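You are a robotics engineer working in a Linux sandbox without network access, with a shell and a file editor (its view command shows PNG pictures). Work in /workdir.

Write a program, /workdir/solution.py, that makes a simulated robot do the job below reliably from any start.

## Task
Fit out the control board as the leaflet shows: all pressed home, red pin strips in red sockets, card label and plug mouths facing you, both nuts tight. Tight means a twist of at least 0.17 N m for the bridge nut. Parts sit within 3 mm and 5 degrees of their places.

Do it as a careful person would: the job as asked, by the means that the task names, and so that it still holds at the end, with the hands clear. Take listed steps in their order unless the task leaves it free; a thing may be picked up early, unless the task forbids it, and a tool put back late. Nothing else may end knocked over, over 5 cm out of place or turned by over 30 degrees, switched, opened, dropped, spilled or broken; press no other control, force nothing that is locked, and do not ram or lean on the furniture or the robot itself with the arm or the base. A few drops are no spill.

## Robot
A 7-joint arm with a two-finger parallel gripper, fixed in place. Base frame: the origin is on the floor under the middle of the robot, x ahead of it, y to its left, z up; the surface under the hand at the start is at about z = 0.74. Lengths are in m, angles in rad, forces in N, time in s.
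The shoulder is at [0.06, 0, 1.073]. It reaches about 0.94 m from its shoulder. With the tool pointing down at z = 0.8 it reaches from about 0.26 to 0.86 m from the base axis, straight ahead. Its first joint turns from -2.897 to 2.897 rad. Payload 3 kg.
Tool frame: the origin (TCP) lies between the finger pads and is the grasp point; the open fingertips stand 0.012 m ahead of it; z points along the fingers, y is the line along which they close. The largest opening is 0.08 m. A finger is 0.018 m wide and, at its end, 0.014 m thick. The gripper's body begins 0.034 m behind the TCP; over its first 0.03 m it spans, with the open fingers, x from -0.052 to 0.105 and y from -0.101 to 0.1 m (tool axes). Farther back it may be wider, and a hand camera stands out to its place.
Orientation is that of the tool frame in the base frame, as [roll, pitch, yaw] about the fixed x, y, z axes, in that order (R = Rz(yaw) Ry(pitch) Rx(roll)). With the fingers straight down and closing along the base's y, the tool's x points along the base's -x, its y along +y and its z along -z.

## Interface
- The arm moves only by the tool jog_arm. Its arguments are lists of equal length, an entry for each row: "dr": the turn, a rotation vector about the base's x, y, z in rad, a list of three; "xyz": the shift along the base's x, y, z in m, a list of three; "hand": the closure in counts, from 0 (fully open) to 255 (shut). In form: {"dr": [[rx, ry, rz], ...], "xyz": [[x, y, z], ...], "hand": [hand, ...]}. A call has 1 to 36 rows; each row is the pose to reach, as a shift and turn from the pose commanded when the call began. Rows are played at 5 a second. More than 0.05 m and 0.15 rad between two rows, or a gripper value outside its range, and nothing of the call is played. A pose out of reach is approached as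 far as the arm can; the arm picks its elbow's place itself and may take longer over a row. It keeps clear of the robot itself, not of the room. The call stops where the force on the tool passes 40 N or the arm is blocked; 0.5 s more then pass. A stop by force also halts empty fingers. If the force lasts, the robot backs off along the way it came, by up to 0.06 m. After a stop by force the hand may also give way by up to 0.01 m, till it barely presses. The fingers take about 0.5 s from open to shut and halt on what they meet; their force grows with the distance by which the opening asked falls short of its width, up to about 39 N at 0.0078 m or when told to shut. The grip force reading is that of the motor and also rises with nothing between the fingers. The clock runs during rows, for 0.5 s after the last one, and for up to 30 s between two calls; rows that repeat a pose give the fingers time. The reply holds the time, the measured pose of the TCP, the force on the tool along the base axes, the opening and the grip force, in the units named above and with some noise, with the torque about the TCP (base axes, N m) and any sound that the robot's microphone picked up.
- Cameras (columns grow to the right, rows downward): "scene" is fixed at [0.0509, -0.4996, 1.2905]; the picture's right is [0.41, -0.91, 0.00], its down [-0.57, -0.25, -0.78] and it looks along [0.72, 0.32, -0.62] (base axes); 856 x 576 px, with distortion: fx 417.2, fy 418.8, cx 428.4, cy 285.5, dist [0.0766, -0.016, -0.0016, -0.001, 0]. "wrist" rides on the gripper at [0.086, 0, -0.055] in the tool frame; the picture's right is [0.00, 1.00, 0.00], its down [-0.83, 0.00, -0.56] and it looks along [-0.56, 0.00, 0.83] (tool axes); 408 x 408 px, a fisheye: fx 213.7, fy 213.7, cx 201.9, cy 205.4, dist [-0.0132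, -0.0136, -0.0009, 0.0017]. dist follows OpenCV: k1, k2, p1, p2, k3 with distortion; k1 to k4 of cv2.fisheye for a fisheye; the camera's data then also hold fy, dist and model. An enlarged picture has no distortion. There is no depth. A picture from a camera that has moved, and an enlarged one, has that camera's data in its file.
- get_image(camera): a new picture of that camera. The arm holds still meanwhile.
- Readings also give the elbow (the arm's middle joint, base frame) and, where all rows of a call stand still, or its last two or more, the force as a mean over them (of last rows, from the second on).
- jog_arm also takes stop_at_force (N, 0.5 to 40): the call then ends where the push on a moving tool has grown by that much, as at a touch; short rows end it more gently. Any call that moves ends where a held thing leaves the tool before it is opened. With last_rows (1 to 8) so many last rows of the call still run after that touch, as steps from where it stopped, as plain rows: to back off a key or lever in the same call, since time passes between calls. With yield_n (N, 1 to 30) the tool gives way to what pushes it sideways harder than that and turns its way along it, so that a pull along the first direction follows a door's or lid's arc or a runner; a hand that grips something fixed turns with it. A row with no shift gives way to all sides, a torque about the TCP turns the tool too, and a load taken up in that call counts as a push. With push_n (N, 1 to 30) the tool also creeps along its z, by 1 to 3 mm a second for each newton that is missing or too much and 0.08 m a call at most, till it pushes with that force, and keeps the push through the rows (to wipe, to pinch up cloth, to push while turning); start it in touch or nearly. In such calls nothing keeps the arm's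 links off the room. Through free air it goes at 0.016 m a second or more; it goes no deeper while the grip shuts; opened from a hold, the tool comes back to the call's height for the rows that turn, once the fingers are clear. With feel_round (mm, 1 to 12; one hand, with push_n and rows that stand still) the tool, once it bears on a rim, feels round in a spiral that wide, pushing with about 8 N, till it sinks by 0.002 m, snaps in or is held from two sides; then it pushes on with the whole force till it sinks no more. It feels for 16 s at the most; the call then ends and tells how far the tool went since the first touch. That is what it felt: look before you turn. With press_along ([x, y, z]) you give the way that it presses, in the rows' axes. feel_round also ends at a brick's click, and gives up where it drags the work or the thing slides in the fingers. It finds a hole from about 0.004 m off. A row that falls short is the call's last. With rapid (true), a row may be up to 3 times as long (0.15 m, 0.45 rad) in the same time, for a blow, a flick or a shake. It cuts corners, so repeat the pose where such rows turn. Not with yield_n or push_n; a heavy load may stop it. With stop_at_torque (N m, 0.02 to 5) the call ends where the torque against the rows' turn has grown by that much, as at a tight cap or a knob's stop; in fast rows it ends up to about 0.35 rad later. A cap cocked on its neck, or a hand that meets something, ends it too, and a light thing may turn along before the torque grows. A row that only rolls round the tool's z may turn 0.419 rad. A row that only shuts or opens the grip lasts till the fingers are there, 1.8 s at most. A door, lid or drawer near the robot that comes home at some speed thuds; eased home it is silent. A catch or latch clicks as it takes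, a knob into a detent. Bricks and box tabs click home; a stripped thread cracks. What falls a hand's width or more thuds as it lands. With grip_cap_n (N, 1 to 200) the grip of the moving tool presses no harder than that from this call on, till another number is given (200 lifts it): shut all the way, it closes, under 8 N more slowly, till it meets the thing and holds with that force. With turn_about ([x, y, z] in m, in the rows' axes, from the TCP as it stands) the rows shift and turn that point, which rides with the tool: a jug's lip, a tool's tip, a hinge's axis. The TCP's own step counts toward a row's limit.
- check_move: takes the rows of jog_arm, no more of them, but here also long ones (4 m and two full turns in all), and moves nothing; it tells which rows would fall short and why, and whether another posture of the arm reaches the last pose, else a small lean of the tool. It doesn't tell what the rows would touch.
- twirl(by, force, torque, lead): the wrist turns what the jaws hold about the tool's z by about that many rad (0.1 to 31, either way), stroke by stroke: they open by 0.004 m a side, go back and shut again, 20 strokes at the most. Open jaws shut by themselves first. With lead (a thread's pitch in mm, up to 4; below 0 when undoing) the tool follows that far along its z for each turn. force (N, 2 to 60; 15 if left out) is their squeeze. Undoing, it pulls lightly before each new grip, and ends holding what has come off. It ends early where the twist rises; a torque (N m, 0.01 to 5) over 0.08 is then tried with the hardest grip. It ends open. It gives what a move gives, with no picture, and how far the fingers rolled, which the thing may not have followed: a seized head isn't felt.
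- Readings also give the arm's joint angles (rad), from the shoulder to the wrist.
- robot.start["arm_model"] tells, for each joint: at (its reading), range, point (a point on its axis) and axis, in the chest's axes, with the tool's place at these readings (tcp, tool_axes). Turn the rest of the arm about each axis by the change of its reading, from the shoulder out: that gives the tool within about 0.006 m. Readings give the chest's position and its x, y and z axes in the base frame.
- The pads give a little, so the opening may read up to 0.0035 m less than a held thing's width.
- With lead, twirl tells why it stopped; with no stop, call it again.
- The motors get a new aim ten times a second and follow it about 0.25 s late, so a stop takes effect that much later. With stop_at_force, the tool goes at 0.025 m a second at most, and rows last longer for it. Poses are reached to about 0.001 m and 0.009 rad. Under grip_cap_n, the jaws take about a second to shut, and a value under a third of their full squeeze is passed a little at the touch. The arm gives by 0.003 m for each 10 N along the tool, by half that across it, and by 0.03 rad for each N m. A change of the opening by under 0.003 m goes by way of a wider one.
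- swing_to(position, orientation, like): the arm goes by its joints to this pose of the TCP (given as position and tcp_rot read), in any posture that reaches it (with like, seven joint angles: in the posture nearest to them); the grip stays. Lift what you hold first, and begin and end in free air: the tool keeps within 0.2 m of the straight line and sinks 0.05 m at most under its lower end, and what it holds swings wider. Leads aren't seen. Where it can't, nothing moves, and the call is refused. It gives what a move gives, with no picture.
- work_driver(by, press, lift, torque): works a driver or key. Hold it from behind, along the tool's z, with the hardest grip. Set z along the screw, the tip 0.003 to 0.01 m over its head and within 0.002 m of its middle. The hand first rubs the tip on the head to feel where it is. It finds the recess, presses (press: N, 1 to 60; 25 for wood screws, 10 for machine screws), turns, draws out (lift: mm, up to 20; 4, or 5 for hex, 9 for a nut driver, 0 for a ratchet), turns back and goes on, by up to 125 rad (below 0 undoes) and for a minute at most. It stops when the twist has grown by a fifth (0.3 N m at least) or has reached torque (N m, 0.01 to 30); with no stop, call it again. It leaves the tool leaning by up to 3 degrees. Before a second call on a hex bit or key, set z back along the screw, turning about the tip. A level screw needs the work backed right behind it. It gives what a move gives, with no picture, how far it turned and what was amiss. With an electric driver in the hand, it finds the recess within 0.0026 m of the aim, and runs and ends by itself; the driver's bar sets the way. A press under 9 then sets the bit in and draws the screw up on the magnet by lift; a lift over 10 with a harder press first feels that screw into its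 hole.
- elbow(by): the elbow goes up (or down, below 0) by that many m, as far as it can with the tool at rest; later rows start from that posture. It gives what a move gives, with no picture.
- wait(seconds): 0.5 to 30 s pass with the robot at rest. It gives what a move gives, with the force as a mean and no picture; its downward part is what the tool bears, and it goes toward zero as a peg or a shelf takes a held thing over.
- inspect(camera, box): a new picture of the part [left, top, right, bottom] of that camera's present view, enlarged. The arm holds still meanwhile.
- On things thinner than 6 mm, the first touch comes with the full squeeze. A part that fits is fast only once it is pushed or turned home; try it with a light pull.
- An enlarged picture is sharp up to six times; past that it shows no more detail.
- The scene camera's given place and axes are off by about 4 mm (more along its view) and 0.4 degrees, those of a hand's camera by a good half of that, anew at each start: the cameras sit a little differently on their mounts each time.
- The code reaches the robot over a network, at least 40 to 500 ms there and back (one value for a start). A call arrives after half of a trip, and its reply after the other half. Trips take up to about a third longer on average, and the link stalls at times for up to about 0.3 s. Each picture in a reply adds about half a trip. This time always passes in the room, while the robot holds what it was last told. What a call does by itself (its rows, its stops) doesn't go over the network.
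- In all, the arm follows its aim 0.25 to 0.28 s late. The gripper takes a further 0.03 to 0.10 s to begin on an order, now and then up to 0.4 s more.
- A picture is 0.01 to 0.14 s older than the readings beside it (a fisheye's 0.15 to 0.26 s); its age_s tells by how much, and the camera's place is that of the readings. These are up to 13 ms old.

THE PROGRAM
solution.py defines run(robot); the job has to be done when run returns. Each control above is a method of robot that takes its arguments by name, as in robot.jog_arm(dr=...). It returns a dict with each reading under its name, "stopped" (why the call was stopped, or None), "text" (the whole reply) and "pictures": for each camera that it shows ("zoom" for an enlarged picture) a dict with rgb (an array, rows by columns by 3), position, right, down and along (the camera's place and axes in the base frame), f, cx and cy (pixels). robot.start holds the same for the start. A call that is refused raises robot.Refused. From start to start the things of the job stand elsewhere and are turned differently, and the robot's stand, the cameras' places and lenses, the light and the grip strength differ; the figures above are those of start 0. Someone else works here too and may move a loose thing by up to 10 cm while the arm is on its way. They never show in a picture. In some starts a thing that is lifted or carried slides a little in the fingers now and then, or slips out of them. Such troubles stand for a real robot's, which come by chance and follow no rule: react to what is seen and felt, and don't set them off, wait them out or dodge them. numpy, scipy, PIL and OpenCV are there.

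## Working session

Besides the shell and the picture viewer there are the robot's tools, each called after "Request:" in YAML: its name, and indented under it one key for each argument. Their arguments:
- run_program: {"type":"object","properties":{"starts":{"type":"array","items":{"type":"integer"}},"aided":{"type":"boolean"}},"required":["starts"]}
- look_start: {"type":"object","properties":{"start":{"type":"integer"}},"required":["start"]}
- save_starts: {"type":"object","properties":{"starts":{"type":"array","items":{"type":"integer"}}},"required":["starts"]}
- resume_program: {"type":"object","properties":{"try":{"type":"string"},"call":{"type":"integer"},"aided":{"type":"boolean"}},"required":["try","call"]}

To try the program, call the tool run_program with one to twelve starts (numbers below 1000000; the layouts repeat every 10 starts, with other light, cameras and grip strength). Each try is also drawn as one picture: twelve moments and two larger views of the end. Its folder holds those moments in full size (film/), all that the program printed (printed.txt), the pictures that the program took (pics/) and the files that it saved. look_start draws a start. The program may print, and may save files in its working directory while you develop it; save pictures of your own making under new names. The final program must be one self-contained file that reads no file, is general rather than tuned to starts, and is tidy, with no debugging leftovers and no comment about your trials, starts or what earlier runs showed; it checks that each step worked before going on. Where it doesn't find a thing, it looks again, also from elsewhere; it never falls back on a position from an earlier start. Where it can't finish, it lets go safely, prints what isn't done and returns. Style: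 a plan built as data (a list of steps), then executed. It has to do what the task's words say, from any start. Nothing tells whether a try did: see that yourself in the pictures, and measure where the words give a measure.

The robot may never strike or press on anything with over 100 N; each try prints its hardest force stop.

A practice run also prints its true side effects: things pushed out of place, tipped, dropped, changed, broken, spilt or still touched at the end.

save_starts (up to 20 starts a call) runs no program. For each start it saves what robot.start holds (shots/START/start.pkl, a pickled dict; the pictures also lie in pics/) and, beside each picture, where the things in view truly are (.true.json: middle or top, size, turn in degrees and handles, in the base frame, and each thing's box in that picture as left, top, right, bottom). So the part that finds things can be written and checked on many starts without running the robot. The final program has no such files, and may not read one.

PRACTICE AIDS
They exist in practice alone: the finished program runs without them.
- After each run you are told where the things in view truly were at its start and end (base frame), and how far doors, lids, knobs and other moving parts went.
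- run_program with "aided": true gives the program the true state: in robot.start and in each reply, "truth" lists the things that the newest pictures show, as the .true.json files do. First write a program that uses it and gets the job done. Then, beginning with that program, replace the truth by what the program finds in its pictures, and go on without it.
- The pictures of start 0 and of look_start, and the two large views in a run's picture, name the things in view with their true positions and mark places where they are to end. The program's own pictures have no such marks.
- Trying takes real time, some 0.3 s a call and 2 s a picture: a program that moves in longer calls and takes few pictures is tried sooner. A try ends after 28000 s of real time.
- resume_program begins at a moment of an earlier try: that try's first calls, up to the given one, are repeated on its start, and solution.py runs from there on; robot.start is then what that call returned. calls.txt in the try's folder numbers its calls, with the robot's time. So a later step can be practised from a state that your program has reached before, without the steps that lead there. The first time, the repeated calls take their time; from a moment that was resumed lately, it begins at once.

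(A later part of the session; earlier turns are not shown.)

```bash
cd /workdir && cat kin.py lib0.py exp2.py && ls runs runs/008_start0 | head -120
```

```text
import numpy as np
from scipy.spatial.transform import Rotation as Rot
def skew(v): return np.array([[0,-v[2],v[1]],[v[2],0,-v[0]],[-v[1],v[0],0]])
class Kin:
    def __init__(s,start):
        m=start['arm_model']; c=np.array(start['chest position'])
        s.q0=np.array(m['at']); s.lo,s.hi=np.array(m['range']).T
        s.pt=np.array(m['point'])+c; s.ax=np.array(m['axis']); s.ax/=np.linalg.norm(s.ax,axis=1,keepdims=True)
        s.K=np.array([skew(a) for a in s.ax]); s.K2=s.K@s.K
        s.p0=np.array(m['tcp'])+c; s.R0=Rot.from_matrix(np.array(m['tool_axes']).T).as_matrix()
    def fk(s,q):
        d=q-s.q0; Rs=np.eye(3)+np.sin(d)[:,None,None]*s.K+(1-np.cos(d))[:,None,None]*s.K2
        R=np.eye(3); t=np.zeros(3); pts=np.empty((7,3)); axs=np.empty((7,3))
        for i in range(7):
            pts[i]=R@s.pt[i]+t; axs[i]=R@s.ax[i]
            R=R@Rs[i]; t=pts[i]-R@s.pt[i]
        return R@s.p0+t,R@s.R0,pts,axs
    def ik(s,p,R,q,rest=None,margin=0.12,it=60):
        q=np.array(q,float); lo,hi=s.lo+margin,s.hi-margin
        W=np.array([1,1,1,.25,.25,.25])
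        for k in range(it):
            pp,RR,pts,axs=s.fk(q)
            e=np.r_[p-pp,Rot.from_matrix(R@RR.T).as_rotvec()]*W
            J=np.vstack([np.cross(axs,pp-pts).T,axs.T])*W[:,None]
            pull=np.zeros(7) if rest is None or k>it-12 else 0.3*np.array([0,0,1,0,.15,0,0])*(rest-q)
            free=np.ones(7)
            for _ in range(3):
                Jf=J*free
                dq=pull*free+Jf.T@np.linalg.solve(Jf@Jf.T+1e-4*np.eye(6),e-Jf@pull)
                out=((q<=lo)&(dq<0))|((q>=hi)&(dq>0))
                if not out.any(): break
                free[out]=0
            dq*=min(1,0.4/(np.abs(dq).max()+1e-9)); q=np.clip(q+dq,lo,hi)
            if np.abs(dq).max()<2e-4: break
        return q,np.linalg.norm(e)
import numpy as np, cv2, pickle, time
from scipy.spatial.transform import Rotation as Rot
from PIL import Image
def Rdown(yaw=0,pitch=0,roll=0):
    return (Rot.from_euler('z',yaw,degrees=True)*Rot.from_euler('y',pitch,degrees=True)*Rot.from_euler('x',roll,degrees=True)*Rot.from_euler('xyz',[np.pi,0,np.pi])).as_matrix()
def proj(pic,P):
    P=np.atleast_2d(P)-pic['position']
    c=np.stack([P@pic['right'],P@pic['down'],P@pic['along']],1)
    if pic.get('model')=='fisheye':
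        r=np.hypot(c[:,0],c[:,1]); th=np.arctan2(r,c[:,2]); k=pic['dist']
        td=th*(1+k[0]*th**2+k[1]*th**4+k[2]*th**6+k[3]*th**8)
        return np.stack([pic['cx']+pic['f']*td*c[:,0]/(r+1e-12),pic['cy']+pic['fy']*td*c[:,1]/(r+1e-12)],1)
    x=c[:,:2]/c[:,2:]
    if 'dist' in pic:
        r2=(x**2).sum(1,keepdims=True); k=pic['dist']; x=x*(1+k[0]*r2+k[1]*r2**2)
    return x*pic['f']+[pic['cx'],pic['cy']]
class X:
    def __init__(s,robot):
        s.r=robot; s.w=robot.start['pictures']['wrist']; s.sc=robot.start['pictures']['scene']; s.last=robot.start; s.hand=0
        R=Rot.from_euler('xyz',robot.start['tcp_rot']).as_matrix()
        s.cp=R.T@(s.w['position']-np.array(robot.start['position']))
        s.cR=R.T@np.stack([s.w['right'],s.w['down'],s.w['along']],1)
        s.yaw=s.pitch=0; s.log=[]
    @property
    def p(s): return np.array(s.last['position'])
    @property
    def R(s): return Rot.from_euler('xyz',s.last['tcp_rot']).as_matrix()
    def jog(s,xyz,dr=None,**k):
        xyz=np.atleast_2d(xyz); dr=np.zeros_like(xyz) if dr is None else np.atleast_2d(dr)
        s.last=s.r.jog_arm(xyz=xyz.tolist(),dr=dr.tolist(),hand=[s.hand]*len(xyz),**k)
        if s.last['stopped']: print('STOP',s.last['stopped'])
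        return s.last
    def go(s,p,yaw=None,pitch=None,step=0.04,**k):
        yaw=s.yaw if yaw is None else yaw; pitch=s.pitch if pitch is None else pitch
        d=np.array(p)-s.p
        n=int(max(1,np.ceil(np.linalg.norm(d)/step),np.ceil(np.hypot(yaw-s.yaw,pitch-s.pitch)/7.5)))
        R0=s.R
        t=np.arange(1,n+1)/n
        dr=[Rot.from_matrix(Rdown(s.yaw+(yaw-s.yaw)*a,s.pitch+(pitch-s.pitch)*a)@R0.T).as_rotvec() for a in t]
        if n>20:
            s.go(s.p+d/2,(yaw+s.yaw)/2,(pitch+s.pitch)/2,step,**k); return s.go(p,yaw,pitch,step,**k)
        s.jog(t[:,None]*d,dr,**k); s.yaw=yaw; s.pitch=pitch
        return s.last
    def hop(s,p,yaw,pitch,z=0.88):
        if s.p[2]<z-0.005: s.go([*s.p[:2],z])
        s.go([p[0],p[1],max(z,p[2])],yaw,pitch)
        if p[2]<z: s.go(p)
    def camto(s,target,dist,yaw,pitch):
        R=Rdown(yaw,pitch)
        c=np.array(target)-dist*(R@s.cR[:,2]); return s.hop(c-R@s.cp,yaw,pitch)
    def zoom(s,P,half,name=None,cam='wrist'):
        A=s.R@s.cR
        pic=dict(s.w,position=s.p+s.R@s.cp,right=A[:,0],down=A[:,1],along=A[:,2]) if cam=='wrist' else s.sc
        u,v=proj(pic,P)[0]; H,W=pic['rgb'].shape[:2]
        r=s.r.inspect(camera=cam,box=[float(max(0,u-half)),float(max(0,v-half)),float(min(W,u+half)),float(min(H,v+half))])
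        return s.keep(r,'zoom',name)
    def shot(s,name):
        return s.keep(s.r.get_image(camera='wrist'),'wrist',name)
    def keep(s,r,key,name):
        z=dict(r['pictures'][key]); z['truth']=r.get('truth'); z['tcp']=(s.p,s.R); z['opening']=s.last['opening']; z['q']=s.last['joint angles']
        if name:
            Image.fromarray(z['rgb']).save(name+'.png'); pickle.dump({k:v for k,v in z.items() if k!='rgb'},open(name+'.pkl','wb'))
        return z
class Y(X):
    def __init__(s,robot):
        X.__init__(s,robot); s.K=Kin(robot.start)
    def solve(s,p,R):
        best=None; az=np.arctan2(p[1],p[0]-0.06); q0=np.array(s.last['joint angles'])
        yaw=np.arctan2(-R[1,0],-R[0,0]); q7=(az-yaw+3.93)%(2*np.pi)-3.93
        for seed in ([az,0.4,0,2.0,0,0.8,np.clip(q7,-3.5,1.9)],q0,[az,0.4,0,2.0,1,0.8,np.clip(q7-1,-3.5,1.9)],[az,0.4,0,2.0,-1,0.8,np.clip(q7+1,-3.5,1.9)]):
            q,e=s.K.ik(p,R,seed,np.zeros(7),margin=0.08)
            c=e*1000+abs(q[2])+0.3*abs(q[4])
            if best is None or c<best[0]: best=(c,q,e)
            if c<0.6: break
        return best[1],best[2]
    def line(s,p,R=None,step=0.04,**k):
        d=np.array(p)-s.p; rv=np.zeros(3) if R is None else Rot.from_matrix(R@s.R.T).as_rotvec()
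        n=int(max(1,np.ceil(np.linalg.norm(d)/step),np.ceil(np.linalg.norm(rv)/0.14)))
        t=np.arange(1,n+1)[:,None]/n
        return s.jog(t*d,t*rv,**k)
    def reach(s,p,R,z=0.89):
        p=np.array(p,float)
        if s.p[2]<z-0.005: s.line([*s.p[:2],z])
        h=np.array([p[0],p[1],max(z,p[2])])
        q,e=s.solve(h,R)
        t=s.last['clock']
        s.swq(q,h,R)
        if e>0.001 or s.last['stopped']: print('swing',round(e,4),np.round(q,2),s.last['stopped'])
        if p[2]<z: s.line(p)
    def camto(s,target,dist,R):
        c=np.array(target)-dist*(R@s.cR[:,2]); return s.reach(c-R@s.cp,R)
    def swq(s,q,h=None,R=None,depth=0):
        if h is None: h,R=s.K.fk(q)[:2]
        try: s.last=s.r.swing_to(position=h.tolist(),orientation=Rot.from_matrix(R).as_euler('xyz').tolist(),like=q.tolist())
        except s.r.Refused:
            if depth>2: raise
            print('split'); s.swq((q+np.array(s.last['joint angles']))/2,depth=depth+1); s.swq(q,h,R,depth+1)
ERR=np.array([2.4,-0.28,0.08,0.05,0.56,0.86,1.06])/1000
def T_(x,y,z,yaw): return pose(turn('z',yaw),(x,y,z))
def G_(z,flip=False,x=0,axis='y',pitch=0):
    R=np.diag([1.,-1,-1] if flip else [-1.,1,-1])
    if axis=='x': R=turn('z',90)@R
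    return pose(R@turn('y',pitch),(x,0,z))
def H(w): return int(round(255*(1-w/0.08)))
def show(s,tag=''):
    r=s.last; print(tag,round(r['clock'],1),np.round(r['position'],4),'F',r.get('mean force',r['ft_force']),'o',r['opening'],r['gripper_force'],(r['stopped'] or '')[:40],{k:v for k,v in r.items() if 'sound' in k or 'hear' in k} or '')
def still(s,n=3,**k): return s.jog(np.zeros((n,3)),**k)
def fingers(w):
    lo=[];hi=[]
    for s in (-1,1):
        for y0,y1,z0,z1,x in((0,14,-6,12,9.5),(8,28,-36,-6,11)):
            ys=sorted([s*(w/2+y0*MM),s*(w/2+y1*MM)]); lo.append([-x*MM,ys[0],z0*MM]); hi.append([x*MM,ys[1],z1*MM])
    return np.array(lo),np.array(hi)
def fit(sh,T,V,axes,spreads=(14,12,10,8,8,6,6,4,4,3,2,2,1.5,1.5)):
    for s in spreads:
        Hh=np.zeros((6,6));g=np.zeros(6); c=apply(T,sh.middle)
        for v in V:
            i,P,a,o,w=edge_terms(sh,T,v,s); J=np.c_[np.cross(P-c,a),a]; Hh+=J.T@(J*w[:,None]); g+=J.T@(w*o)
        T=moved(T,c,axes@np.linalg.solve(axes.T@Hh@axes+1e-3*np.eye(axes.shape[1]),axes.T@g))
    return T
def look(s,P,half,name):
    z=s.zoom(P,half,name); return View(z,ERR,[(pose(s.R,s.p),*fingers(s.last['opening']+0.001))])
def draw(sh,T,v,name):
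    im=(255*(v.rgb/255.)**.65).astype(np.uint8)
    for u in outline(sh,T,v)[2]: cv2.circle(im,tuple(np.round(u*16).astype(int)),12,(255,0,255),-1,cv2.LINE_AA,4)
    Image.fromarray(im).save(name+'_o.png')
def exact(s,W):
    s.line(W[:3,3],W[:3,:3],step=0.02); still(s,2)
    for k in range(2):
        if np.linalg.norm(s.p-W[:3,3])>0.0004: s.line(W[:3,3],W[:3,:3]); still(s,2)
def pick(s,sh,P,G,w,name,lift=None):
    W=P@G; s.hand=H(w+0.012); a=W[:3,2]
    s.reach(W[:3,3]-a*.03+[0,0,.12],W[:3,:3]); s.line(W[:3,3]-a*.03,W[:3,:3]); still(s)
    v=look(s,apply(P,sh.middle),40,name+'_pre'); P=fit(sh,P,[v],np.eye(6)[:,2:5]); draw(sh,P,v,name+'_pre')
    W=P@G; exact(s,W); s.hand=255; still(s,5); show(s,name+' shut')
    Gi=inverse(pose(s.R,s.p))@P
    s.line(s.p+[0,0,.03],step=0.01); show(s,'lifted'); s.line(s.p+[0,0,.11]); still(s); show(s,'up')
    inhand(s,sh,Gi,name+"_held"); Gi[1,3]-=apply(Gi,sh.middle)[1]; return Gi
def inhand(s,sh,Gi,name):
    C=pose(s.R,s.p); P=C@Gi; v=look(s,apply(P,sh.middle),42,name)
    A=np.kron(np.eye(2),s.R)[:,[1,3,4,5]]
    P=fit(sh,P,[v],A,(8,6,6,4,4,3,2,2,1.5,1.5)); draw(sh,P,v,name); G2=inverse(C)@P
    print(name,'shift',np.round((apply(G2,sh.middle)-apply(Gi,sh.middle))*1000,2),'turn',np.round(np.degrees(rotvec(G2[:3,:3]@Gi[:3,:3].T)),1))
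    return G2
def put(s,sh,Gi,S,name,w,fmax=28,pull=True):
    """S: pose with the tips at the socket's top"""
    W=S@inverse(Gi)
    s.reach(W[:3,3]+[0,0,.13],W[:3,:3]); exact(s,shifted(W,[0,0,.008])); Gi=inhand(s,sh,Gi,name+'_over'); W=S@inverse(Gi)
    exact(s,shifted(W,[0,0,.001])); log=[]
    for k in range(26):
        s.jog([[0,0,-0.001]]*3); P=pose(s.R,s.p)@Gi; f=s.last['mean force']
        log.append('%.1f:%.0f'%((P[2,3]-S[2,3])*1000,f[2])+('(%.0f,%.0f)'%tuple(f[:2]) if np.hypot(*f[:2])>1.5 else '')+('*' if 'click' in s.last['text'] else ''))
        if 'click' in s.last['text']: print({k:v for k,v in s.last.items() if k not in('text','pictures','truth','joint angles') and 'chest' not in k})
        if s.last['stopped'] or f[2]>fmax: break
    print(name,' '.join(log)); log=[]
    G2=inhand(s,sh,Gi,name+'_in')
    if pull:
      for k in range(14):
        s.jog([[0,0,0.001]]*3); P=pose(s.R,s.p)@Gi; f=s.last['mean force']; log.append('%.1f:%.1f'%((P[2,3]-S[2,3])*1000,f[2]))
        if f[2]<-2.5: break
      print('out',' '.join(log))
    s.hand=H(w+0.008); still(s,4); s.line(s.p-s.R[:,2]*.03); still(s)
    v=look(s,apply(S,sh.middle)-[0,0,.006],45,name+'_after'); P=fit(sh,shifted(S,[0,0,-.006]),[v],np.eye(6)[:,5:]); draw(sh,P,v,name+'_after'); print('sits at',np.round((P[2,3]-.74)*1000,2))
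    return P
B=T_(.6554,.0121,.74,-86.32)
def tilt(s,name):
    z=s.shot(None); print([ (t['name'],t['centre'],t['yaw'],t['tilt'],t['foot_top_z']) for t in z['truth'] if name in t['name'] and np.hypot(*(np.array(t['centre'])-s.p)[:2])<.05])
def resume(robot):
    robot.start['pictures']=dict(wrist=robot.get_image(camera='wrist')['pictures']['wrist'],scene=robot.get_image(camera='scene')['pictures']['scene'])
    return Y(robot)
def put2(s,sh,Gi,S,name,w,force=18,high=.13):
    W=S@inverse(Gi); D=dict(press_along=[0,0,-1],yield_n=1)
    s.reach(W[:3,3]+[0,0,high],W[:3,:3]); exact(s,shifted(W,[0,0,.005])); inhand(s,sh,Gi,name+'_over'); s.zoom(S[:3,3]+[0,0,.01],30,name+'_scene',cam='scene')
    exact(s,shifted(W,[0,0,.001]))
    for f,n in ((3,10),(force,12),(2,8)):
        still(s,n,push_n=f,**D); show(s,'push%d %.1f'%(f,1000*((pose(s.R,s.p)@Gi)[2,3]-.74)))
    inhand(s,sh,Gi,name+'_in')
    s.hand=H(w+0.008); still(s,4); s.line(s.p-s.R[:,2]*.03); still(s); tilt(s,'')
    v=look(s,apply(S,sh.middle)-[0,0,.006],45,name+'_after'); P=fit(sh,shifted(S,[0,0,-.006]),[v],np.eye(6)[:,5:]); draw(sh,P,v,name+'_after'); print('sits at',np.round((P[2,3]-.74)*1000,2))
    return P
runs:
002_start0
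003_start0
004_start0
005_start0
006_start0
006_start4
007_start0
007_start2
008_start0
008_start1
008_start2
008_start3
008_start4
008_start5
008_start6
008_start7
008_start8
008_start9
009_start0
010_start0
011_start0
012_start0
013_start0
014_start0
015_start0
016_start0

runs/008_start0:
C00.pkl
C00.png
C01.pkl
C01.png
C10.pkl
C10.png
C11.pkl
C11.png
C20.pkl
C20.png
C21.pkl
C21.png
C30.pkl
C30.png
C31.pkl
C31.png
C40.pkl
C40.png
C41.pkl
C41.png
S0.pkl
S0.png
S000.pkl
S000.png
S001.pkl
S001.png
S010.pkl
S010.png
S011.pkl
S011.png
S020.pkl
S020.png
S021.pkl
S021.png
S1.pkl
S1.png
S100.pkl
S100.png
S101.pkl
S101.png
S110.pkl
S110.png
S111.pkl
S111.png
S120.pkl
S120.png
S121.pkl
S121.png
S2.pkl
S2.png
S200.pkl
S200.png
S201.pkl
S201.png
S210.pkl
S210.png
S211.pkl
S211.png
S220.pkl
S220.png
S221.pkl
S221.png
calls.txt
film
film.png
pics
printed.txt
solution.py
```

```bash
cd /workdir && cat runs/008_start0/solution.py | tail -40; cat fitparts.py | head -80; cat dims.py; cat mont.py; cat exp2c.py
```

```text
    def reach(s,p,R,z=0.89):
        p=np.array(p,float)
        if s.p[2]<z-0.005: s.line([*s.p[:2],z])
        h=np.array([p[0],p[1],max(z,p[2])])
        q,e=s.solve(h,R)
        t=s.last['clock']
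        s.swq(q,h,R)
        if e>0.001 or s.last['stopped']: print('swing',round(e,4),np.round(q,2),s.last['stopped'])
        if p[2]<z: s.line(p)
    def camto(s,target,dist,R):
        c=np.array(target)-dist*(R@s.cR[:,2]); return s.reach(c-R@s.cp,R)
    def swq(s,q,h=None,R=None,depth=0):
        if h is None: h,R=s.K.fk(q)[:2]
        try: s.last=s.r.swing_to(position=h.tolist(),orientation=Rot.from_matrix(R).as_euler('xyz').tolist(),like=q.tolist())
        except s.r.Refused:
            if depth>2: raise
            print('split'); s.swq((q+np.array(s.last['joint angles']))/2,depth=depth+1); s.swq(q,h,R,depth+1)
def run(robot):
    x=Y(robot)
    b=[t for t in robot.start['truth'] if t['name']=='control board'][0]
    B=np.array([*b['centre'][:2],0.755]); a=np.radians(b['yaw']); ex=np.array([np.cos(a),np.sin(a),0]); ey=np.array([-ex[1],ex[0],0])
    def tile(P,h,name):
        A=x.R@x.cR; pic=dict(x.w,position=x.p+x.R@x.cp,right=A[:,0],down=A[:,1],along=A[:,2])
        uv=proj(pic,np.array(P)+[[h,h,0],[h,-h,0],[-h,h,0],[-h,-h,0]]); lo=np.clip(uv.min(0),0,408); hi=np.clip(uv.max(0),0,408)
        x.keep(robot.inspect(camera='wrist',box=[*map(float,lo),*map(float,hi)]),'zoom',name)
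    x.line([*x.p[:2],1.1])
    for k,y in enumerate([-0.43,0.03,0.49]):
        p=np.array([0.6 if k!=1 else 0.64,y*0.9,1.12])
        q,e=x.solve(p,Rdown(0,10)); x.swq(q)
        x.shot(f'S{k}')
        for i,xx in enumerate([0.41,0.64,0.87]):
            for j,dy in enumerate([-0.115,0.115]):
                tile([xx,y+dy,0.745],0.125,f'S{k}{i}{j}')
    for k,(yaw,pitch,s,d) in enumerate([(0,25,-1,0.17),(0,25,1,0.17),(90,5,1,0.2),(180,30,0,0.24),(-90,5,-1,0.2)]):
        c=B+ex*0.075*s
        x.camto(c,d,Rdown(yaw,pitch))
        if s:
            for j,dy in enumerate([0.04,-0.025]): tile(c+ey*dy,0.035,f'C{k}{j}')
        else:
            for j,dx in enumerate([0.055,-0.055]): tile(c+ex*dx,0.06,f'C{k}{j}')
import sys; sys.path.insert(0,'/workdir')
exec(open('/workdir/dims.py').read())
def driver(L,sw,row,zp,zs,zb,pw,hl,hd,zh,top,fin,pin,pl):
    S=[box('red',0,row,L,sw,zp,zs),box('black',0,-row,L,sw,zp,zs),box('pcb',0,0,pl,pw,zs,zb),box('blue',0,0,hl,hd,zb,zh)]
    S+=[box('blue',(hl-fin)/4*k,0,fin,hd,zh,top) for k in range(-2,3)]
    S+=[box('gold',2.54*(k-3.5),s*row,pin,pin,0,zp) for k in range(8) for s in(-1,1)]
    return S
def fuse(L,W,zb,zf,top,FL,FW,bx,bw,bt):
    return [box('red',0,0,L,W,zb,zf,0.4),box('red',0,0,FL,FW,zf,top,0.3)]+[box('silver',s*bx,0,bw,bt,0,zb) for s in(-1,1)]
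def plug(L,W,zt,top,tl,tw,ty,sx,sd,sh,sy):
    return [box('green',0,0,L,W,zt,top,0.8),box('green',0,ty,tl,tw,0,zt,0.5)]+[disc('silver',s*sx,sy,sd,top,top+sh) for s in(-1,1)]
def relay(L,W,zt,top,bx,by,bw,bt):
    return [box('white',0,0,L,W,zt,top,0.8)]+[box('silver',s*bx,t*by,bw,bt,0,zt) for s in(-1,1) for t in(-1,1)]
def radio(L,sw,row,zp,zs,zb,pl,pw,cl,cw,top,pin,cx):
    S=[box('red',0,row,L,sw,zp,zs),box('black',0,-row,L,sw,zp,zs),box('black',0,0,pl,pw,zs,zb),box('silver',cx,0,cl,cw,zb,top,0.4)]
    return S+[box('gold',2.54*(k-3.5),s*row,pin,pin,0,zp) for k in range(8) for s in(-1,1)]
def card(L,W,top,lw,l0,l1,l2):
    return [box('blue',0,0,L,W,12,top,0.3),box('white',0,-W/2,lw,0.05,l1,l2),box('red',0,-W/2,lw,0.05,l0,l1)]
def holder(L,W,top,l,w):
    return [box('grey',0,0,L,W,0,top,0.2),box('grey',0,0,l,w,top,top)]
def usb(L,W,z0,top):
    return [box('purple',0,0,L,W,z0,top,1.6)]
def nut(D,top,d):
    return [disc('silver',0,0,D,0,top),disc('black',0,0,d,top,top)]
def board(pl,pw,zp,ol,ow,zo,dy,dl,dw,dz,cy,cl,cw,cz,fl,fw,fz,gl,gw,gz,ry,rr,rl,rw,rz,wl,ww,wz,ul,uw,uz,kl,kw,kz,chip,chz,pd,pz,sd,sz,py,pwid,pdeep,padl,padw):
    S=[box('green',0,0,pl,pw,2,zp)]
    t=2.6
    S+=[box('black',0,s*(ow-t)/2,ol,t,0,zo) for s in(-1,1)]+[box('black',s*(ol-t)/2,0,t,ow,0,zo) for s in(-1,1)]
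    for x in range(-75,76,30):
        S+=[box('red',x,dy+6.35,dl,dw,zp,dz),box('black',x,dy-6.35,dl,dw,zp,dz),box('white',x,cy,cl,cw,zp,cz),box('blue',x,py,pwid,pdeep,zp,zp)]
    for x in(-90,-56,-22):
        S+=[box('black',x,-4,fl,fw,zp,fz),box('red',x,-4,padl,padw,zp,zp),box('green',x,-46,gl,gw,zp,gz)]
    S+=[box('black',16,ry+s*rr,rl,rw,zp,rz) for s in(-1,1)]+[box('black',55,-42+s*9,wl,ww,zp,wz) for s in(-1,1)]
    S+=[box('grey',94,-46,ul,uw,zp,uz),box('grey',88,-2,kl,kw,zp,kz),box('black',30,-2,chip,chip,zp,chz)]
    for s in(-1,1): S+=[disc('gold',s*106,40,pd,zp,pz),disc('gold',s*106,40,sd,pz,sz)]
    return S
def VV(run,n): return [view(f[:-4]) for f in sorted(glob.glob(f'runs/{run}_start0/{n}[0-9]*.png'))]
F=(2,3,4); G=(2,3,4,5)
def M(make,p,sets,**k):
    sh=Shape(make(**p),k.get('step',1.5*MM))
    for S in sets: S[0]=fitpose(sh,S[0],S[1],free=S[2],spreads=k.get('first',(8,8,6,6,4,4,3,2,2)))
    return dict(make=make,p=p,sets=sets,**k)
P=lambda x,y,z,yaw:pose(turn('z',yaw),(x,y,z))
if __name__=='__main__':
  models=[
  M(driver,dict(L=20.3,sw=2.6,row=6.35,zp=6.3,zs=8.8,zb=10.4,pw=12.7,hl=14,hd=12,zh=12.4,top=22.2,fin=1.35,pin=0.7,pl=20.3),[[P(.4729,.0194,.7406,152.6),VV('004','blue'),G],[P(.4329,.2372,.7406,89.4),VV('004','gold'),G]],fixed=('pin',),first=(2,2)),
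  M(fuse,dict(L=18.15,W=4.5,zb=6.2,zf=16.5,top=18.4,FL=19,FW=5.35,bx=4.6,bw=5,bt=1),[[pose(turn('z',151.86)@turn('x',87.3),(.4762,-.0383,.7424)),VV('004','fuse'),range(6)]],first=(2,2)),
  M(plug,dict(L=16.5,W=12.5,zt=7.5,top=22.3,tl=13.5,tw=6.8,ty=0,sx=3.7,sd=3.4,sh=0.4,sy=0),[[P(.556,-.205,.7445,89),VV('005','plug'),G]]),
  M(relay,dict(L=22.5,W=16,zt=7,top=30,bx=4.6,by=4.5,bw=5,bt=1),[[P(.441,-.206,.7405,69),VV('005','relay'),G]]),
  M(radio,dict(L=20.3,sw=2.6,row=9,zp=6.3,zs=8.8,zb=10.4,pl=26,pw=18,cl=18,cw=13,top=16,pin=0.7,cx=0),[[P(.523,.099,.7405,-159),VV('005','radio'),G]],fixed=('pin',)),
  M(nut,dict(D=22,top=9.5,d=6.5),[[P(.4785,-.222,.7405,0),VV('006','nut'),(3,4)]],first=(20,20,15,15,10,8,6,4,3,2)),
  M(board,dict(pl=230,pw=135,zp=13,ol=250,ow=156,zo=16.3,dy=40,dl=22.15,dw=4.7,dz=21.5,cy=63,cl=12.9,cw=5.3,cz=20.2,fl=18,fw=4.6,fz=21.9,gl=17.75,gw=10.85,gz=21.85,ry=-44,rr=4.5,rl=18.5,rw=4.6,rz=21.8,wl=22,ww=4.7,wz=21.4,ul=12.1,uw=6.2,uz=20.2,kl=27.8,kw=5.85,kz=24.8,chip=19.7,chz=14.3,pd=10.7,pz=43.5,sd=4.7,sz=60,py=56,pwid=18.3,pdeep=4.5,padl=26.4,padw=9.4),[[P(.6554,.0121,.74,-86.27),VV('007','B'),F]],step=2.5*MM,first=(2,2),k=0.8)]
  cal=c0.copy()
  fitall(models,cal,(3,2.5,2,2,2,1.5,1.5,1.5,1.5,1.2,1.2,1.2))
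  np.save('err0b.npy',cal)
  tile([overlay(m['shape'],m['sets'][0][0],v,0.9) for m in (models[0],models[2],models[3],models[5],models[4]) for v in m['sets'][0][1]],4,'/tmp/a.png')
exec(open('/workdir/src/10_geometry.py').read()); exec(open('/workdir/src/30_view.py').read())
import ba, glob, json, pickle
c0=np.load('/workdir/err0.npy')
def fingers(w):
    lo=[];hi=[]
    for s in (-1,1):
        for y0,y1,z0,z1,x in((0,14,-6,12,9.5),(8,28,-36,-6,11)):
            ys=sorted([s*(w/2+y0*MM),s*(w/2+y1*MM)]); lo.append([-x*MM,ys[0],z0*MM]); hi.append([x*MM,ys[1],z1*MM])
    return np.array(lo),np.array(hi)
def view(n,c=c0):
    try: d=ba.load(n)
    except FileNotFoundError:
        d=json.load(open(n+'.json')); d={k:np.array(v) if isinstance(v,list) else v for k,v in d.items()}; d['rgb']=cv2.imread(n+'.png')[:,:,::-1].copy(); d['A']=Rotation.from_matrix(np.stack([d['right'],d['down'],d['along']],1)).as_matrix()
    sc=[(pose(d['tcp'][1],d['tcp'][0]),*fingers(d['opening']))] if 'tcp' in d else []
    v=View(d,c,sc); v.d=d; return v
def fitpose(sh,T,V,spreads=(8,8,6,6,4,4,3,2,2,1.5,1.5),free=(2,3,4)):
    free=list(free)
    for s in spreads:
        H=np.zeros((6,6));g=np.zeros(6); c=apply(T,sh.middle)
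        for v in V:
            i,P,a,o,w=edge_terms(sh,T,v,s); J=np.c_[np.cross(P-c,a),a]; H+=J.T@(J*w[:,None]); g+=J.T@(w*o)
        st=np.zeros(6); st[free]=np.linalg.solve(H[np.ix_(free,free)]+1e-6*np.eye(len(free)),g[free]); T=moved(T,c,st)
    return T
def fitdims(make,p,sets,spreads=(4,3,3,2,2,1.5,1.5,1.2,1.2),fixed=(),step=1.5*MM,cal=None):
    """sets: list of [T,views,free]"""
    p=dict(p); names=[k for k in p if k not in fixed]
    for s in spreads:
        sh=Shape(make(**p),step); D=[]
        u=(sh.edge-sh.lo[sh.edge_solid])/(sh.hi-sh.lo+1e-12)[sh.edge_solid]
        u=np.where(u<0.02,0,np.where(u>0.98,1,u))
        for k in names:
            S=make(**{**p,k:p[k]+1}); dl=np.array([x.lo for x in S])-sh.lo; dh=np.array([x.hi for x in S])-sh.hi
            D.append(dl[sh.edge_solid]*(1-u)+dh[sh.edge_solid]*u)
        D=np.array(D); n=len(names); N=n+6*len(sets)+7; H=np.eye(N)*1e-6; H[:n,:n]+=np.eye(n)*20; g=np.zeros(N)
        for m,(T,V,free) in enumerate(sets):
            c=apply(T,sh.middle)
            for v in V:
                i,P,a,o,w=edge_terms(sh,T,v,s); J=np.zeros((len(i),N)); J[:,:n]=np.einsum('kij,ij->ik',D[:,i],a@T[:3,:3])
                J[:,n+6*m+np.array(free)]=np.c_[np.cross(P-c,a),a][:,list(free)]
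                if cal is not None: J[:,-7:]=error_rates(v,P,a)
                H+=J.T@(J*w[:,None]); g+=J.T@(w*o)
        st=np.linalg.solve(H,g)
        for k,d in zip(names,st): p[k]+=d
        if cal is not None:
            cal+=st[-7:]; [v.correct(cal) for S in sets for v in S[1]]
        for m,S in enumerate(sets): S[0]=moved(S[0],apply(S[0],sh.middle),st[n+6*m:n+6*m+6])
    print({k:round(float(v),2) for k,v in p.items()})
    for T,_,_ in sets: print(np.round(T[:3,3],4),np.round(Rotation.from_matrix(T[:3,:3]).as_euler('xyz',degrees=True),2))
    return p,Shape(make(**p),step)
def overlay(sh,T,v,k=1.0,g=0.65):
    im=cv2.resize((255*(v.rgb/255.)**g).astype(np.uint8),None,fx=k,fy=k,interpolation=cv2.INTER_CUBIC)
    for u in outline(sh,T,v)[2]: cv2.circle(im,tuple(np.round(((u+0.5)*k-0.5)*16).astype(int)),12,(255,0,255),-1,cv2.LINE_AA,4)
    return im[::-1,::-1]
def tile(ims,cols,name):
    ims=list(ims)
    while len(ims)%cols: ims.append(ims[0]*0)
    cv2.imwrite(name,np.vstack([np.hstack(ims[i:i+cols]) for i in range(0,len(ims),cols)])[:,:,::-1])
def fitall(models,cal,spreads,step=1.5*MM,docal=True):
    """models: list of dict(make,p,sets,fixed,step); Schur-eliminates all but the camera error"""
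    for s in spreads:
        Hc=np.diag([1e-3]*7); gc=np.zeros(7); keep=[]
        for M in models:
            make,p,sets=M['make'],M['p'],M['sets']; names=[k for k in p if k not in M.get('fixed',())]
            sh=Shape(make(**p),M.get('step',step)); D=[]
            u=(sh.edge-sh.lo[sh.edge_solid])/(sh.hi-sh.lo+1e-12)[sh.edge_solid]
            rnd=np.array([x.round for x in sh.solids])[sh.edge_solid,None]
            u=np.where(rnd,u,np.where(u<0.12,0,np.where(u>0.88,1,u)))
            for k in names:
                S=make(**{**p,k:p[k]+1}); dl=np.array([x.lo for x in S])-sh.lo; dh=np.array([x.hi for x in S])-sh.hi
                D.append(dl[sh.edge_solid]*(1-u)+dh[sh.edge_solid]*u)
            D=np.array(D).reshape(-1,len(sh.edge),3); n=len(names); N=n+6*len(sets)+7; H=np.eye(N)*1e-6; H[:n,:n]+=np.eye(n)*20; g=np.zeros(N); r2=ws=0
            for m,(T,V,free) in enumerate(sets):
                c=apply(T,sh.middle)
                for v in V:
                    i,P,a,o,w=edge_terms(sh,T,v,s*M.get('k',1)); J=np.zeros((len(i),N)); J[:,:n]=np.einsum('kij,ij->ik',D[:,i],a@T[:3,:3])
                    J[:,n+6*m+np.array(free)]=np.c_[np.cross(P-c,a),a][:,list(free)]
                    J[:,-7:]=error_rates(v,P,a)
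                    H+=J.T@(J*w[:,None]); g+=J.T@(w*o); r2+=w@o**2; ws+=w.sum()
            A=np.linalg.solve(H[:-7,:-7],np.c_[H[:-7,-7:],g[:-7]]); Hc+=H[-7:,-7:]-H[-7:,:-7]@A[:,:7]; gc+=g[-7:]-H[-7:,:-7]@A[:,7]
            keep.append((names,A,sh)); M['rms']=np.sqrt(r2/ws)
        dc=np.linalg.solve(Hc,gc)*docal; cal+=dc
        for M,(names,A,sh) in zip(models,keep):
            st=A[:,7]-A[:,:7]@dc; n=len(names)
            for k,d in zip(names,st): M['p'][k]+=d
            for m,S in enumerate(M['sets']):
                S[0]=moved(S[0],apply(S[0],sh.middle),st[n+6*m:n+6*m+6]); [v.correct(cal) for v in S[1]]
    for M in models:
        M['shape']=Shape(M['make'](**M['p']),M.get('step',step))
        print(M['make'].__name__,round(M['rms'],2),{k:round(float(v),2) for k,v in M['p'].items()})
        for T,_,_ in M['sets']: print('  ',np.round(T[:3,3],4),np.round(Rotation.from_matrix(T[:3,:3]).as_euler('xyz',degrees=True),2))
    print('cal',np.round(cal*1000,2))
def ortho(V,T,xs,ys,z,grid=10,gamma=0.7,feather=True):
    X,Y=np.meshgrid(xs,ys); P=apply(T,np.stack([X,Y,X*0+z],-1)*MM); acc=np.zeros(X.shape+(3,),np.float32); best=np.full(X.shape,-9.)
    for v in V:
        uv=v.pixels(P); ok=v.shows(P.reshape(-1,3)).reshape(X.shape); s=np.where(ok,unit(v.eye-P)[...,2]-1e-5*np.abs(uv-204).max(-1),-10)
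        m=s>best; best[m]=s[m]; acc[m]=sample(v.rgb,uv)[m]
    im=(255*(acc/255)**gamma).astype(np.uint8)
    if grid:
        for g in range(int(np.ceil(min(xs)/grid))*grid,int(max(xs)),grid):
            u=int(round((g-xs[0])/(xs[1]-xs[0]))); im[::4,u]=(0,255,255); cv2.putText(im,str(g),(u-10,10),0,0.35,(255,255,0))
        for g in range(int(np.ceil(min(ys)/grid))*grid,int(max(ys)),grid):
            u=int(round((g-ys[0])/(ys[1]-ys[0]))); im[u,::4]=(0,255,255); cv2.putText(im,str(g),(0,u),0,0.35,(255,255,0))
    return im
import sys
from PIL import Image, ImageDraw
def mont(files,out,cols,rot=0,scale=1,label=True):
    ims=[Image.open(f).convert('RGB') for f in files]
    if rot: ims=[i.rotate(rot) for i in ims]
    if scale!=1: ims=[i.resize((int(i.width*scale),int(i.height*scale)),Image.LANCZOS) for i in ims]
    w=max(i.width for i in ims);h=max(i.height for i in ims)
    W=Image.new('RGB',(w*cols,h*((len(ims)+cols-1)//cols)))
    d=ImageDraw.Draw(W)
    for k,i in enumerate(ims):
        W.paste(i,((k%cols)*w,(k//cols)*h))
        if label: d.text(((k%cols)*w+2,(k//cols)*h+2),files[k].split('/')[-1],fill=(255,255,0))
    W.save(out)
if __name__=='__main__':
    mont(sys.argv[5:],sys.argv[1],int(sys.argv[2]),int(sys.argv[3]),float(sys.argv[4]))
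def show2(s,tag):
    show(s,tag); print('   ',s.last['moment'],np.round(s.last['joint angles'][6],2),{k:v for k,v in s.last.items() if k in('fingers rolled','strokes')},s.last['stopped'])
def run(robot):
    s=Y(robot)
    sh=Shape(bridge(),3*MM); P=T_(.5809,.2829,.7545,-90.15); G=G_(.007,flip=True); W=P@G; s.hand=H(.058)
    s.reach(W[:3,3]+[0,0,.03],W[:3,:3]); exact(s,W); s.hand=255; still(s,5); show(s,'shut'); Gi=inverse(pose(s.R,s.p))@P
    for k in range(4): s.line(s.p+[0,0,.03],step=.01); show(s,'up')
    s.shot('bheld')
    if s.last['opening']<.03: return
    S=B@T_(0,.04,.060,0); W=S@inverse(Gi); s.reach(W[:3,3]+[0,0,.1],W[:3,:3]); exact(s,shifted(W,[0,0,.004])); s.shot('bover'); s.zoom(S[:3,3],70,'b_scene',cam='scene')
    s.zoom(apply(S,[0.09,0,0]),40,'bnear');s.zoom(apply(S,[-0.09,0,0]),40,'bfar')
    for k in range(2): still(s,12,push_n=4,yield_n=1); show(s,'push %.1f'%(1000*((pose(s.R,s.p)@Gi)[2,3]-.74)))
    still(s,6,push_n=1,yield_n=1)
    s.hand=H(.056); still(s,4); s.line(s.p+[0,0,.03]); tilt(s,'bridge')
    sh=Shape(nut())
    for n,(xy,side) in enumerate((((.486,-.2206),1),((.535,-.111),-1))):
        Gi=pick(s,sh,T_(*xy,.7405,0),G_(.0175),.024,'nut%d'%n)
        S=B@T_(.106*side,.04,.060,90); W=S@inverse(Gi)
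        s.reach(W[:3,3]+[0,0,.1],W[:3,:3]); exact(s,shifted(W,[0,0,.003]))
        still(s,10,push_n=4,yield_n=1); show2(s,'push %.1f'%(1000*((pose(s.R,s.p)@Gi)[2,3]-.74)))
        for k in range(6):
            s.last=robot.twirl(by=25,force=15,torque=.25+.1*n,lead=1); show2(s,'twirl %.1f'%(1000*((pose(s.R,s.p)@Gi)[2,3]-.74)))
            if s.last['stopped']: break
        s.hand=255; still(s,4); show2(s,'shut'); sg=1
        for k in range(5):
            s.jog(np.zeros((4,3)),np.outer([1,2,2,2],[0,0,-.01])); show2(s,'twist')
            if abs(s.last['moment'][2])>.3: break
        s.hand=H(.034); still(s,3); s.line(s.p+[0,0,.03]); still(s); s.zoom(S[:3,3]-[0,0,.006],55,'nut%d_after'%n); s.zoom(S[:3,3],30,'nut%d_scene'%n,cam='scene')
    s.reach([.6,0,.92],Rdown(0)); z=s.shot('end'); print([t for t in z['truth'] if 'brid' in t['name'] or 'board' in t['name']])
```

View /workdir/start0/pics/000_scene.png

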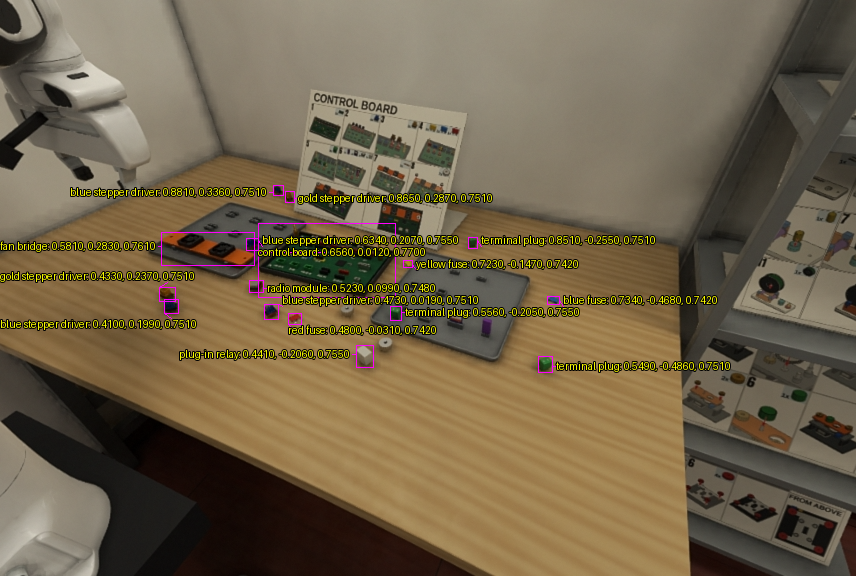

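```bash
cd /workdir && ls runs/016_start0 && python3 mont.py /tmp/a.png 4 180 0.9 runs/016_start0/{bheld,bover,bnear,bfar,nut0_pre_o,nut0_held_o,nut0_after,nut1_after}.png && python3 mont.py /tmp/b.png 2 0 0.8 runs/016_start0/{b_scene,nut0_scene,nut1_scene}.png; cat runs/016_start0/printed.txt | cut -c1-220
```

```text
b_scene.pkl
b_scene.png
bfar.pkl
bfar.png
bheld.pkl
bheld.png
bnear.pkl
bnear.png
bover.pkl
bover.png
calls.txt
end.pkl
end.png
film
film.png
nut0_after.pkl
nut0_after.png
nut0_held.pkl
nut0_held.png
nut0_held_o.png
nut0_pre.pkl
nut0_pre.png
nut0_pre_o.png
nut0_scene.pkl
nut0_scene.png
nut1_after.pkl
nut1_after.png
nut1_held.pkl
nut1_held.png
nut1_held_o.png
nut1_pre.pkl
nut1_pre.png
nut1_pre_o.png
nut1_scene.pkl
nut1_scene.png
pics
printed.txt
solution.py
shut 8.7 [0.5807 0.283  0.7617] F [-0.11, 0.05, 0.09] o 0.0434 38.7  
up 10.3 [0.5806 0.283  0.7918] F [0.1, -0.6, -1.1] o 0.0434 38.9  
up 11.9 [0.5806 0.2823 0.8221] F [1.1, 0.6, -1.0] o 0.0434 39.1  
up 13.5 [0.5809 0.2824 0.8523] F [-0.3, 0.3, -1.0] o 0.0434 38.7  
up 15.1 [0.5808 0.2824 0.8827] F [-0.5, -0.3, -1.0] o 0.0434 38.2  
push 43.6 30.9 [0.695  0.0148 0.7908] F [0.09, -0.09, -0.74] o 0.0434 38.8  
push 43.5 34.1 [0.6948 0.0147 0.7907] F [-0.63, -0.16, 3.53] o 0.0434 39.0  
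[('fan bridge', [0.695, 0.015, 0.79], -87.0, 0, [0.783, 0.797])]
nut0 shut 58.1 [ 0.4855 -0.2199  0.7582] F [-0.07, 0.08, -0.01] o 0.0227 39.1  
lifted 59.7 [ 0.4856 -0.2197  0.7877] F [-0.3, -0.3, 0.4] o 0.0227 39.0  
up 62.4 [ 0.4853 -0.2196  0.8976] F [0.01, -0.27, -0.31] o 0.0227 38.6  
nut0_held shift [ 0.29 -0.91 -0.11] turn [ 0.  -0.1 -0. ]
push 51.8 74.8 [ 0.7018 -0.0917  0.8095] F [-0.65, 0.09, 1.32] o 0.0227 38.8  
    [0.0, 0.07, 0.03] -0.21 {} None
twirl 50.3 137.1 [ 0.7017 -0.0919  0.808 ] F [-0.01, 0.04, -0.03] o 0.0368 0.1  
    [-0.03, -0.02, -0.02] 1.95 {'fingers rolled': 18.151, 'strokes': 7} None
twirl 49.8 206.8 [ 0.7011 -0.0919  0.8075] F [-0.16, -0.08, 0.01] o 0.0359 0.0  
    [0.01, -0.02, 0.01] 1.96 {'fingers rolled': 18.85, 'strokes': 7} None
twirl 50.4 267.3 [ 0.7007 -0.092   0.8081] F [-0.07, 0.03, 0.04] o 0.0364 0.1 the twist at the wrist rose to the torqu 
    [-0.01, 0.02, -0.01] 1.42 {'fingers rolled': 11.886, 'strokes': 6} the twist at the wrist rose to the torque asked for
shut 269.1 [ 0.7006 -0.092   0.8081] F [-0.45, 0.18, 0.29] o 0.0221 39.1  
    [-0.06, -0.19, -0.01] 1.42 {} None
twist 270.6 [ 0.7006 -0.092   0.8081] F [-0.02, -0.06, 0.24] o 0.0221 38.6  
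    [0.03, 0.14, 0.18] 1.43 {} None
twist 272.2 [ 0.7006 -0.0919  0.8081] F [-0.1, -0.35, 0.43] o 0.0221 38.9  
    [-0.06, -0.17, 0.1] 1.45 {} None
twist 273.8 [ 0.7006 -0.0919  0.8081] F [0.07, -0.67, 0.31] o 0.0221 39.0  
    [0.06, 0.12, 0.21] 1.47 {} None
twist 275.4 [ 0.7006 -0.0919  0.8081] F [0.28, 0.18, 0.54] o 0.0221 39.1  
    [-0.05, 0.0, 0.15] 1.48 {} None
twist 276.9 [ 0.7006 -0.0919  0.8081] F [0.51, -0.01, 0.77] o 0.0221 38.9  
    [0.01, -0.04, 0.14] 1.5 {} None
nut1 shut 301.2 [ 0.5339 -0.1103  0.7572] F [-0.11, -0.09, 0.1] o 0.023 38.7  
lifted 302.8 [ 0.5337 -0.1107  0.7877] F [0.2, -0.6, -0.6] o 0.023 39.5  
up 305.5 [ 0.5346 -0.1107  0.8978] F [0.29, 0.13, 0.14] o 0.023 39.2  
nut1_held shift [-0.13  0.81 -0.32] turn [-0.  -0.1  0. ]
push 51.5 319.3 [0.6882 0.1199 0.8082] F [-0.47, -0.11, 1.33] o 0.023 38.9  
    [0.03, 0.0, 0.02] 0.15 {} None
twirl 49.8 381.7 [0.6873 0.1202 0.8065] F [0.25, -0.01, 0.3] o 0.037 0.1  
    [-0.02, 0.01, 0.02] 1.99 {'fingers rolled': 17.802, 'strokes': 7} None
twirl 47.2 451.3 [0.687  0.1202 0.8039] F [-0.18, -0.06, 0.05] o 0.036 0.0  
    [0.03, 0.01, 0.01] 2.0 {'fingers rolled': 18.85, 'strokes': 7} None
twirl 48.0 492.9 [0.6871 0.1197 0.8047] F [-0.08, 0.05, 0.04] o 0.0368 0.1 the twist at the wrist rose to the torqu 
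    [0.02, -0.01, 0.01] 0.4 {'fingers rolled': 4.276, 'strokes': 5} the twist at the wrist rose to the torque asked for
shut 494.6 [0.6871 0.1198 0.8047] F [-0.06, 0.37, 0.21] o 0.0227 38.7  
    [0.16, -0.11, 0.06] 0.4 {} None
twist 496.2 [0.6871 0.1198 0.8047] F [0.02, -0.27, 0.9] o 0.0227 38.9  
    [0.07, -0.08, 0.28] 0.41 {} None
twist 497.8 [0.6871 0.1198 0.8047] F [0.13, -0.42, 0.48] o 0.0227 38.4  
    [-0.15, 0.05, 0.23] 0.43 {} None
twist 499.4 [0.687  0.1198 0.8047] F [-0.24, -0.67, 0.16] o 0.0227 38.9  
    [0.07, -0.08, 0.16] 0.45 {} None
twist 500.9 [0.687  0.1199 0.8047] F [-0.25, -0.35, 0.2] o 0.0228 39.0  
    [0.14, -0.13, 0.25] 0.47 {} None
twist 502.5 [0.687  0.1199 0.8047] F [-0.2, -0.1, 0.43] o 0.0228 38.7  
    [-0.02, -0.01, 0.12] 0.48 {} None
[{'name': 'control board', 'centre': [0.654, 0.011, 0.77], 'size': [0.25, 0.156, 0.06], 'yaw': -86.0, 'tilt': 0, 'foot_top_z': [0.74, 0.8]}, {'name': 'fan bridge', 'centre': [0.694, 0.014, 0.79], 'size': [0.232, 0.044, 0
```

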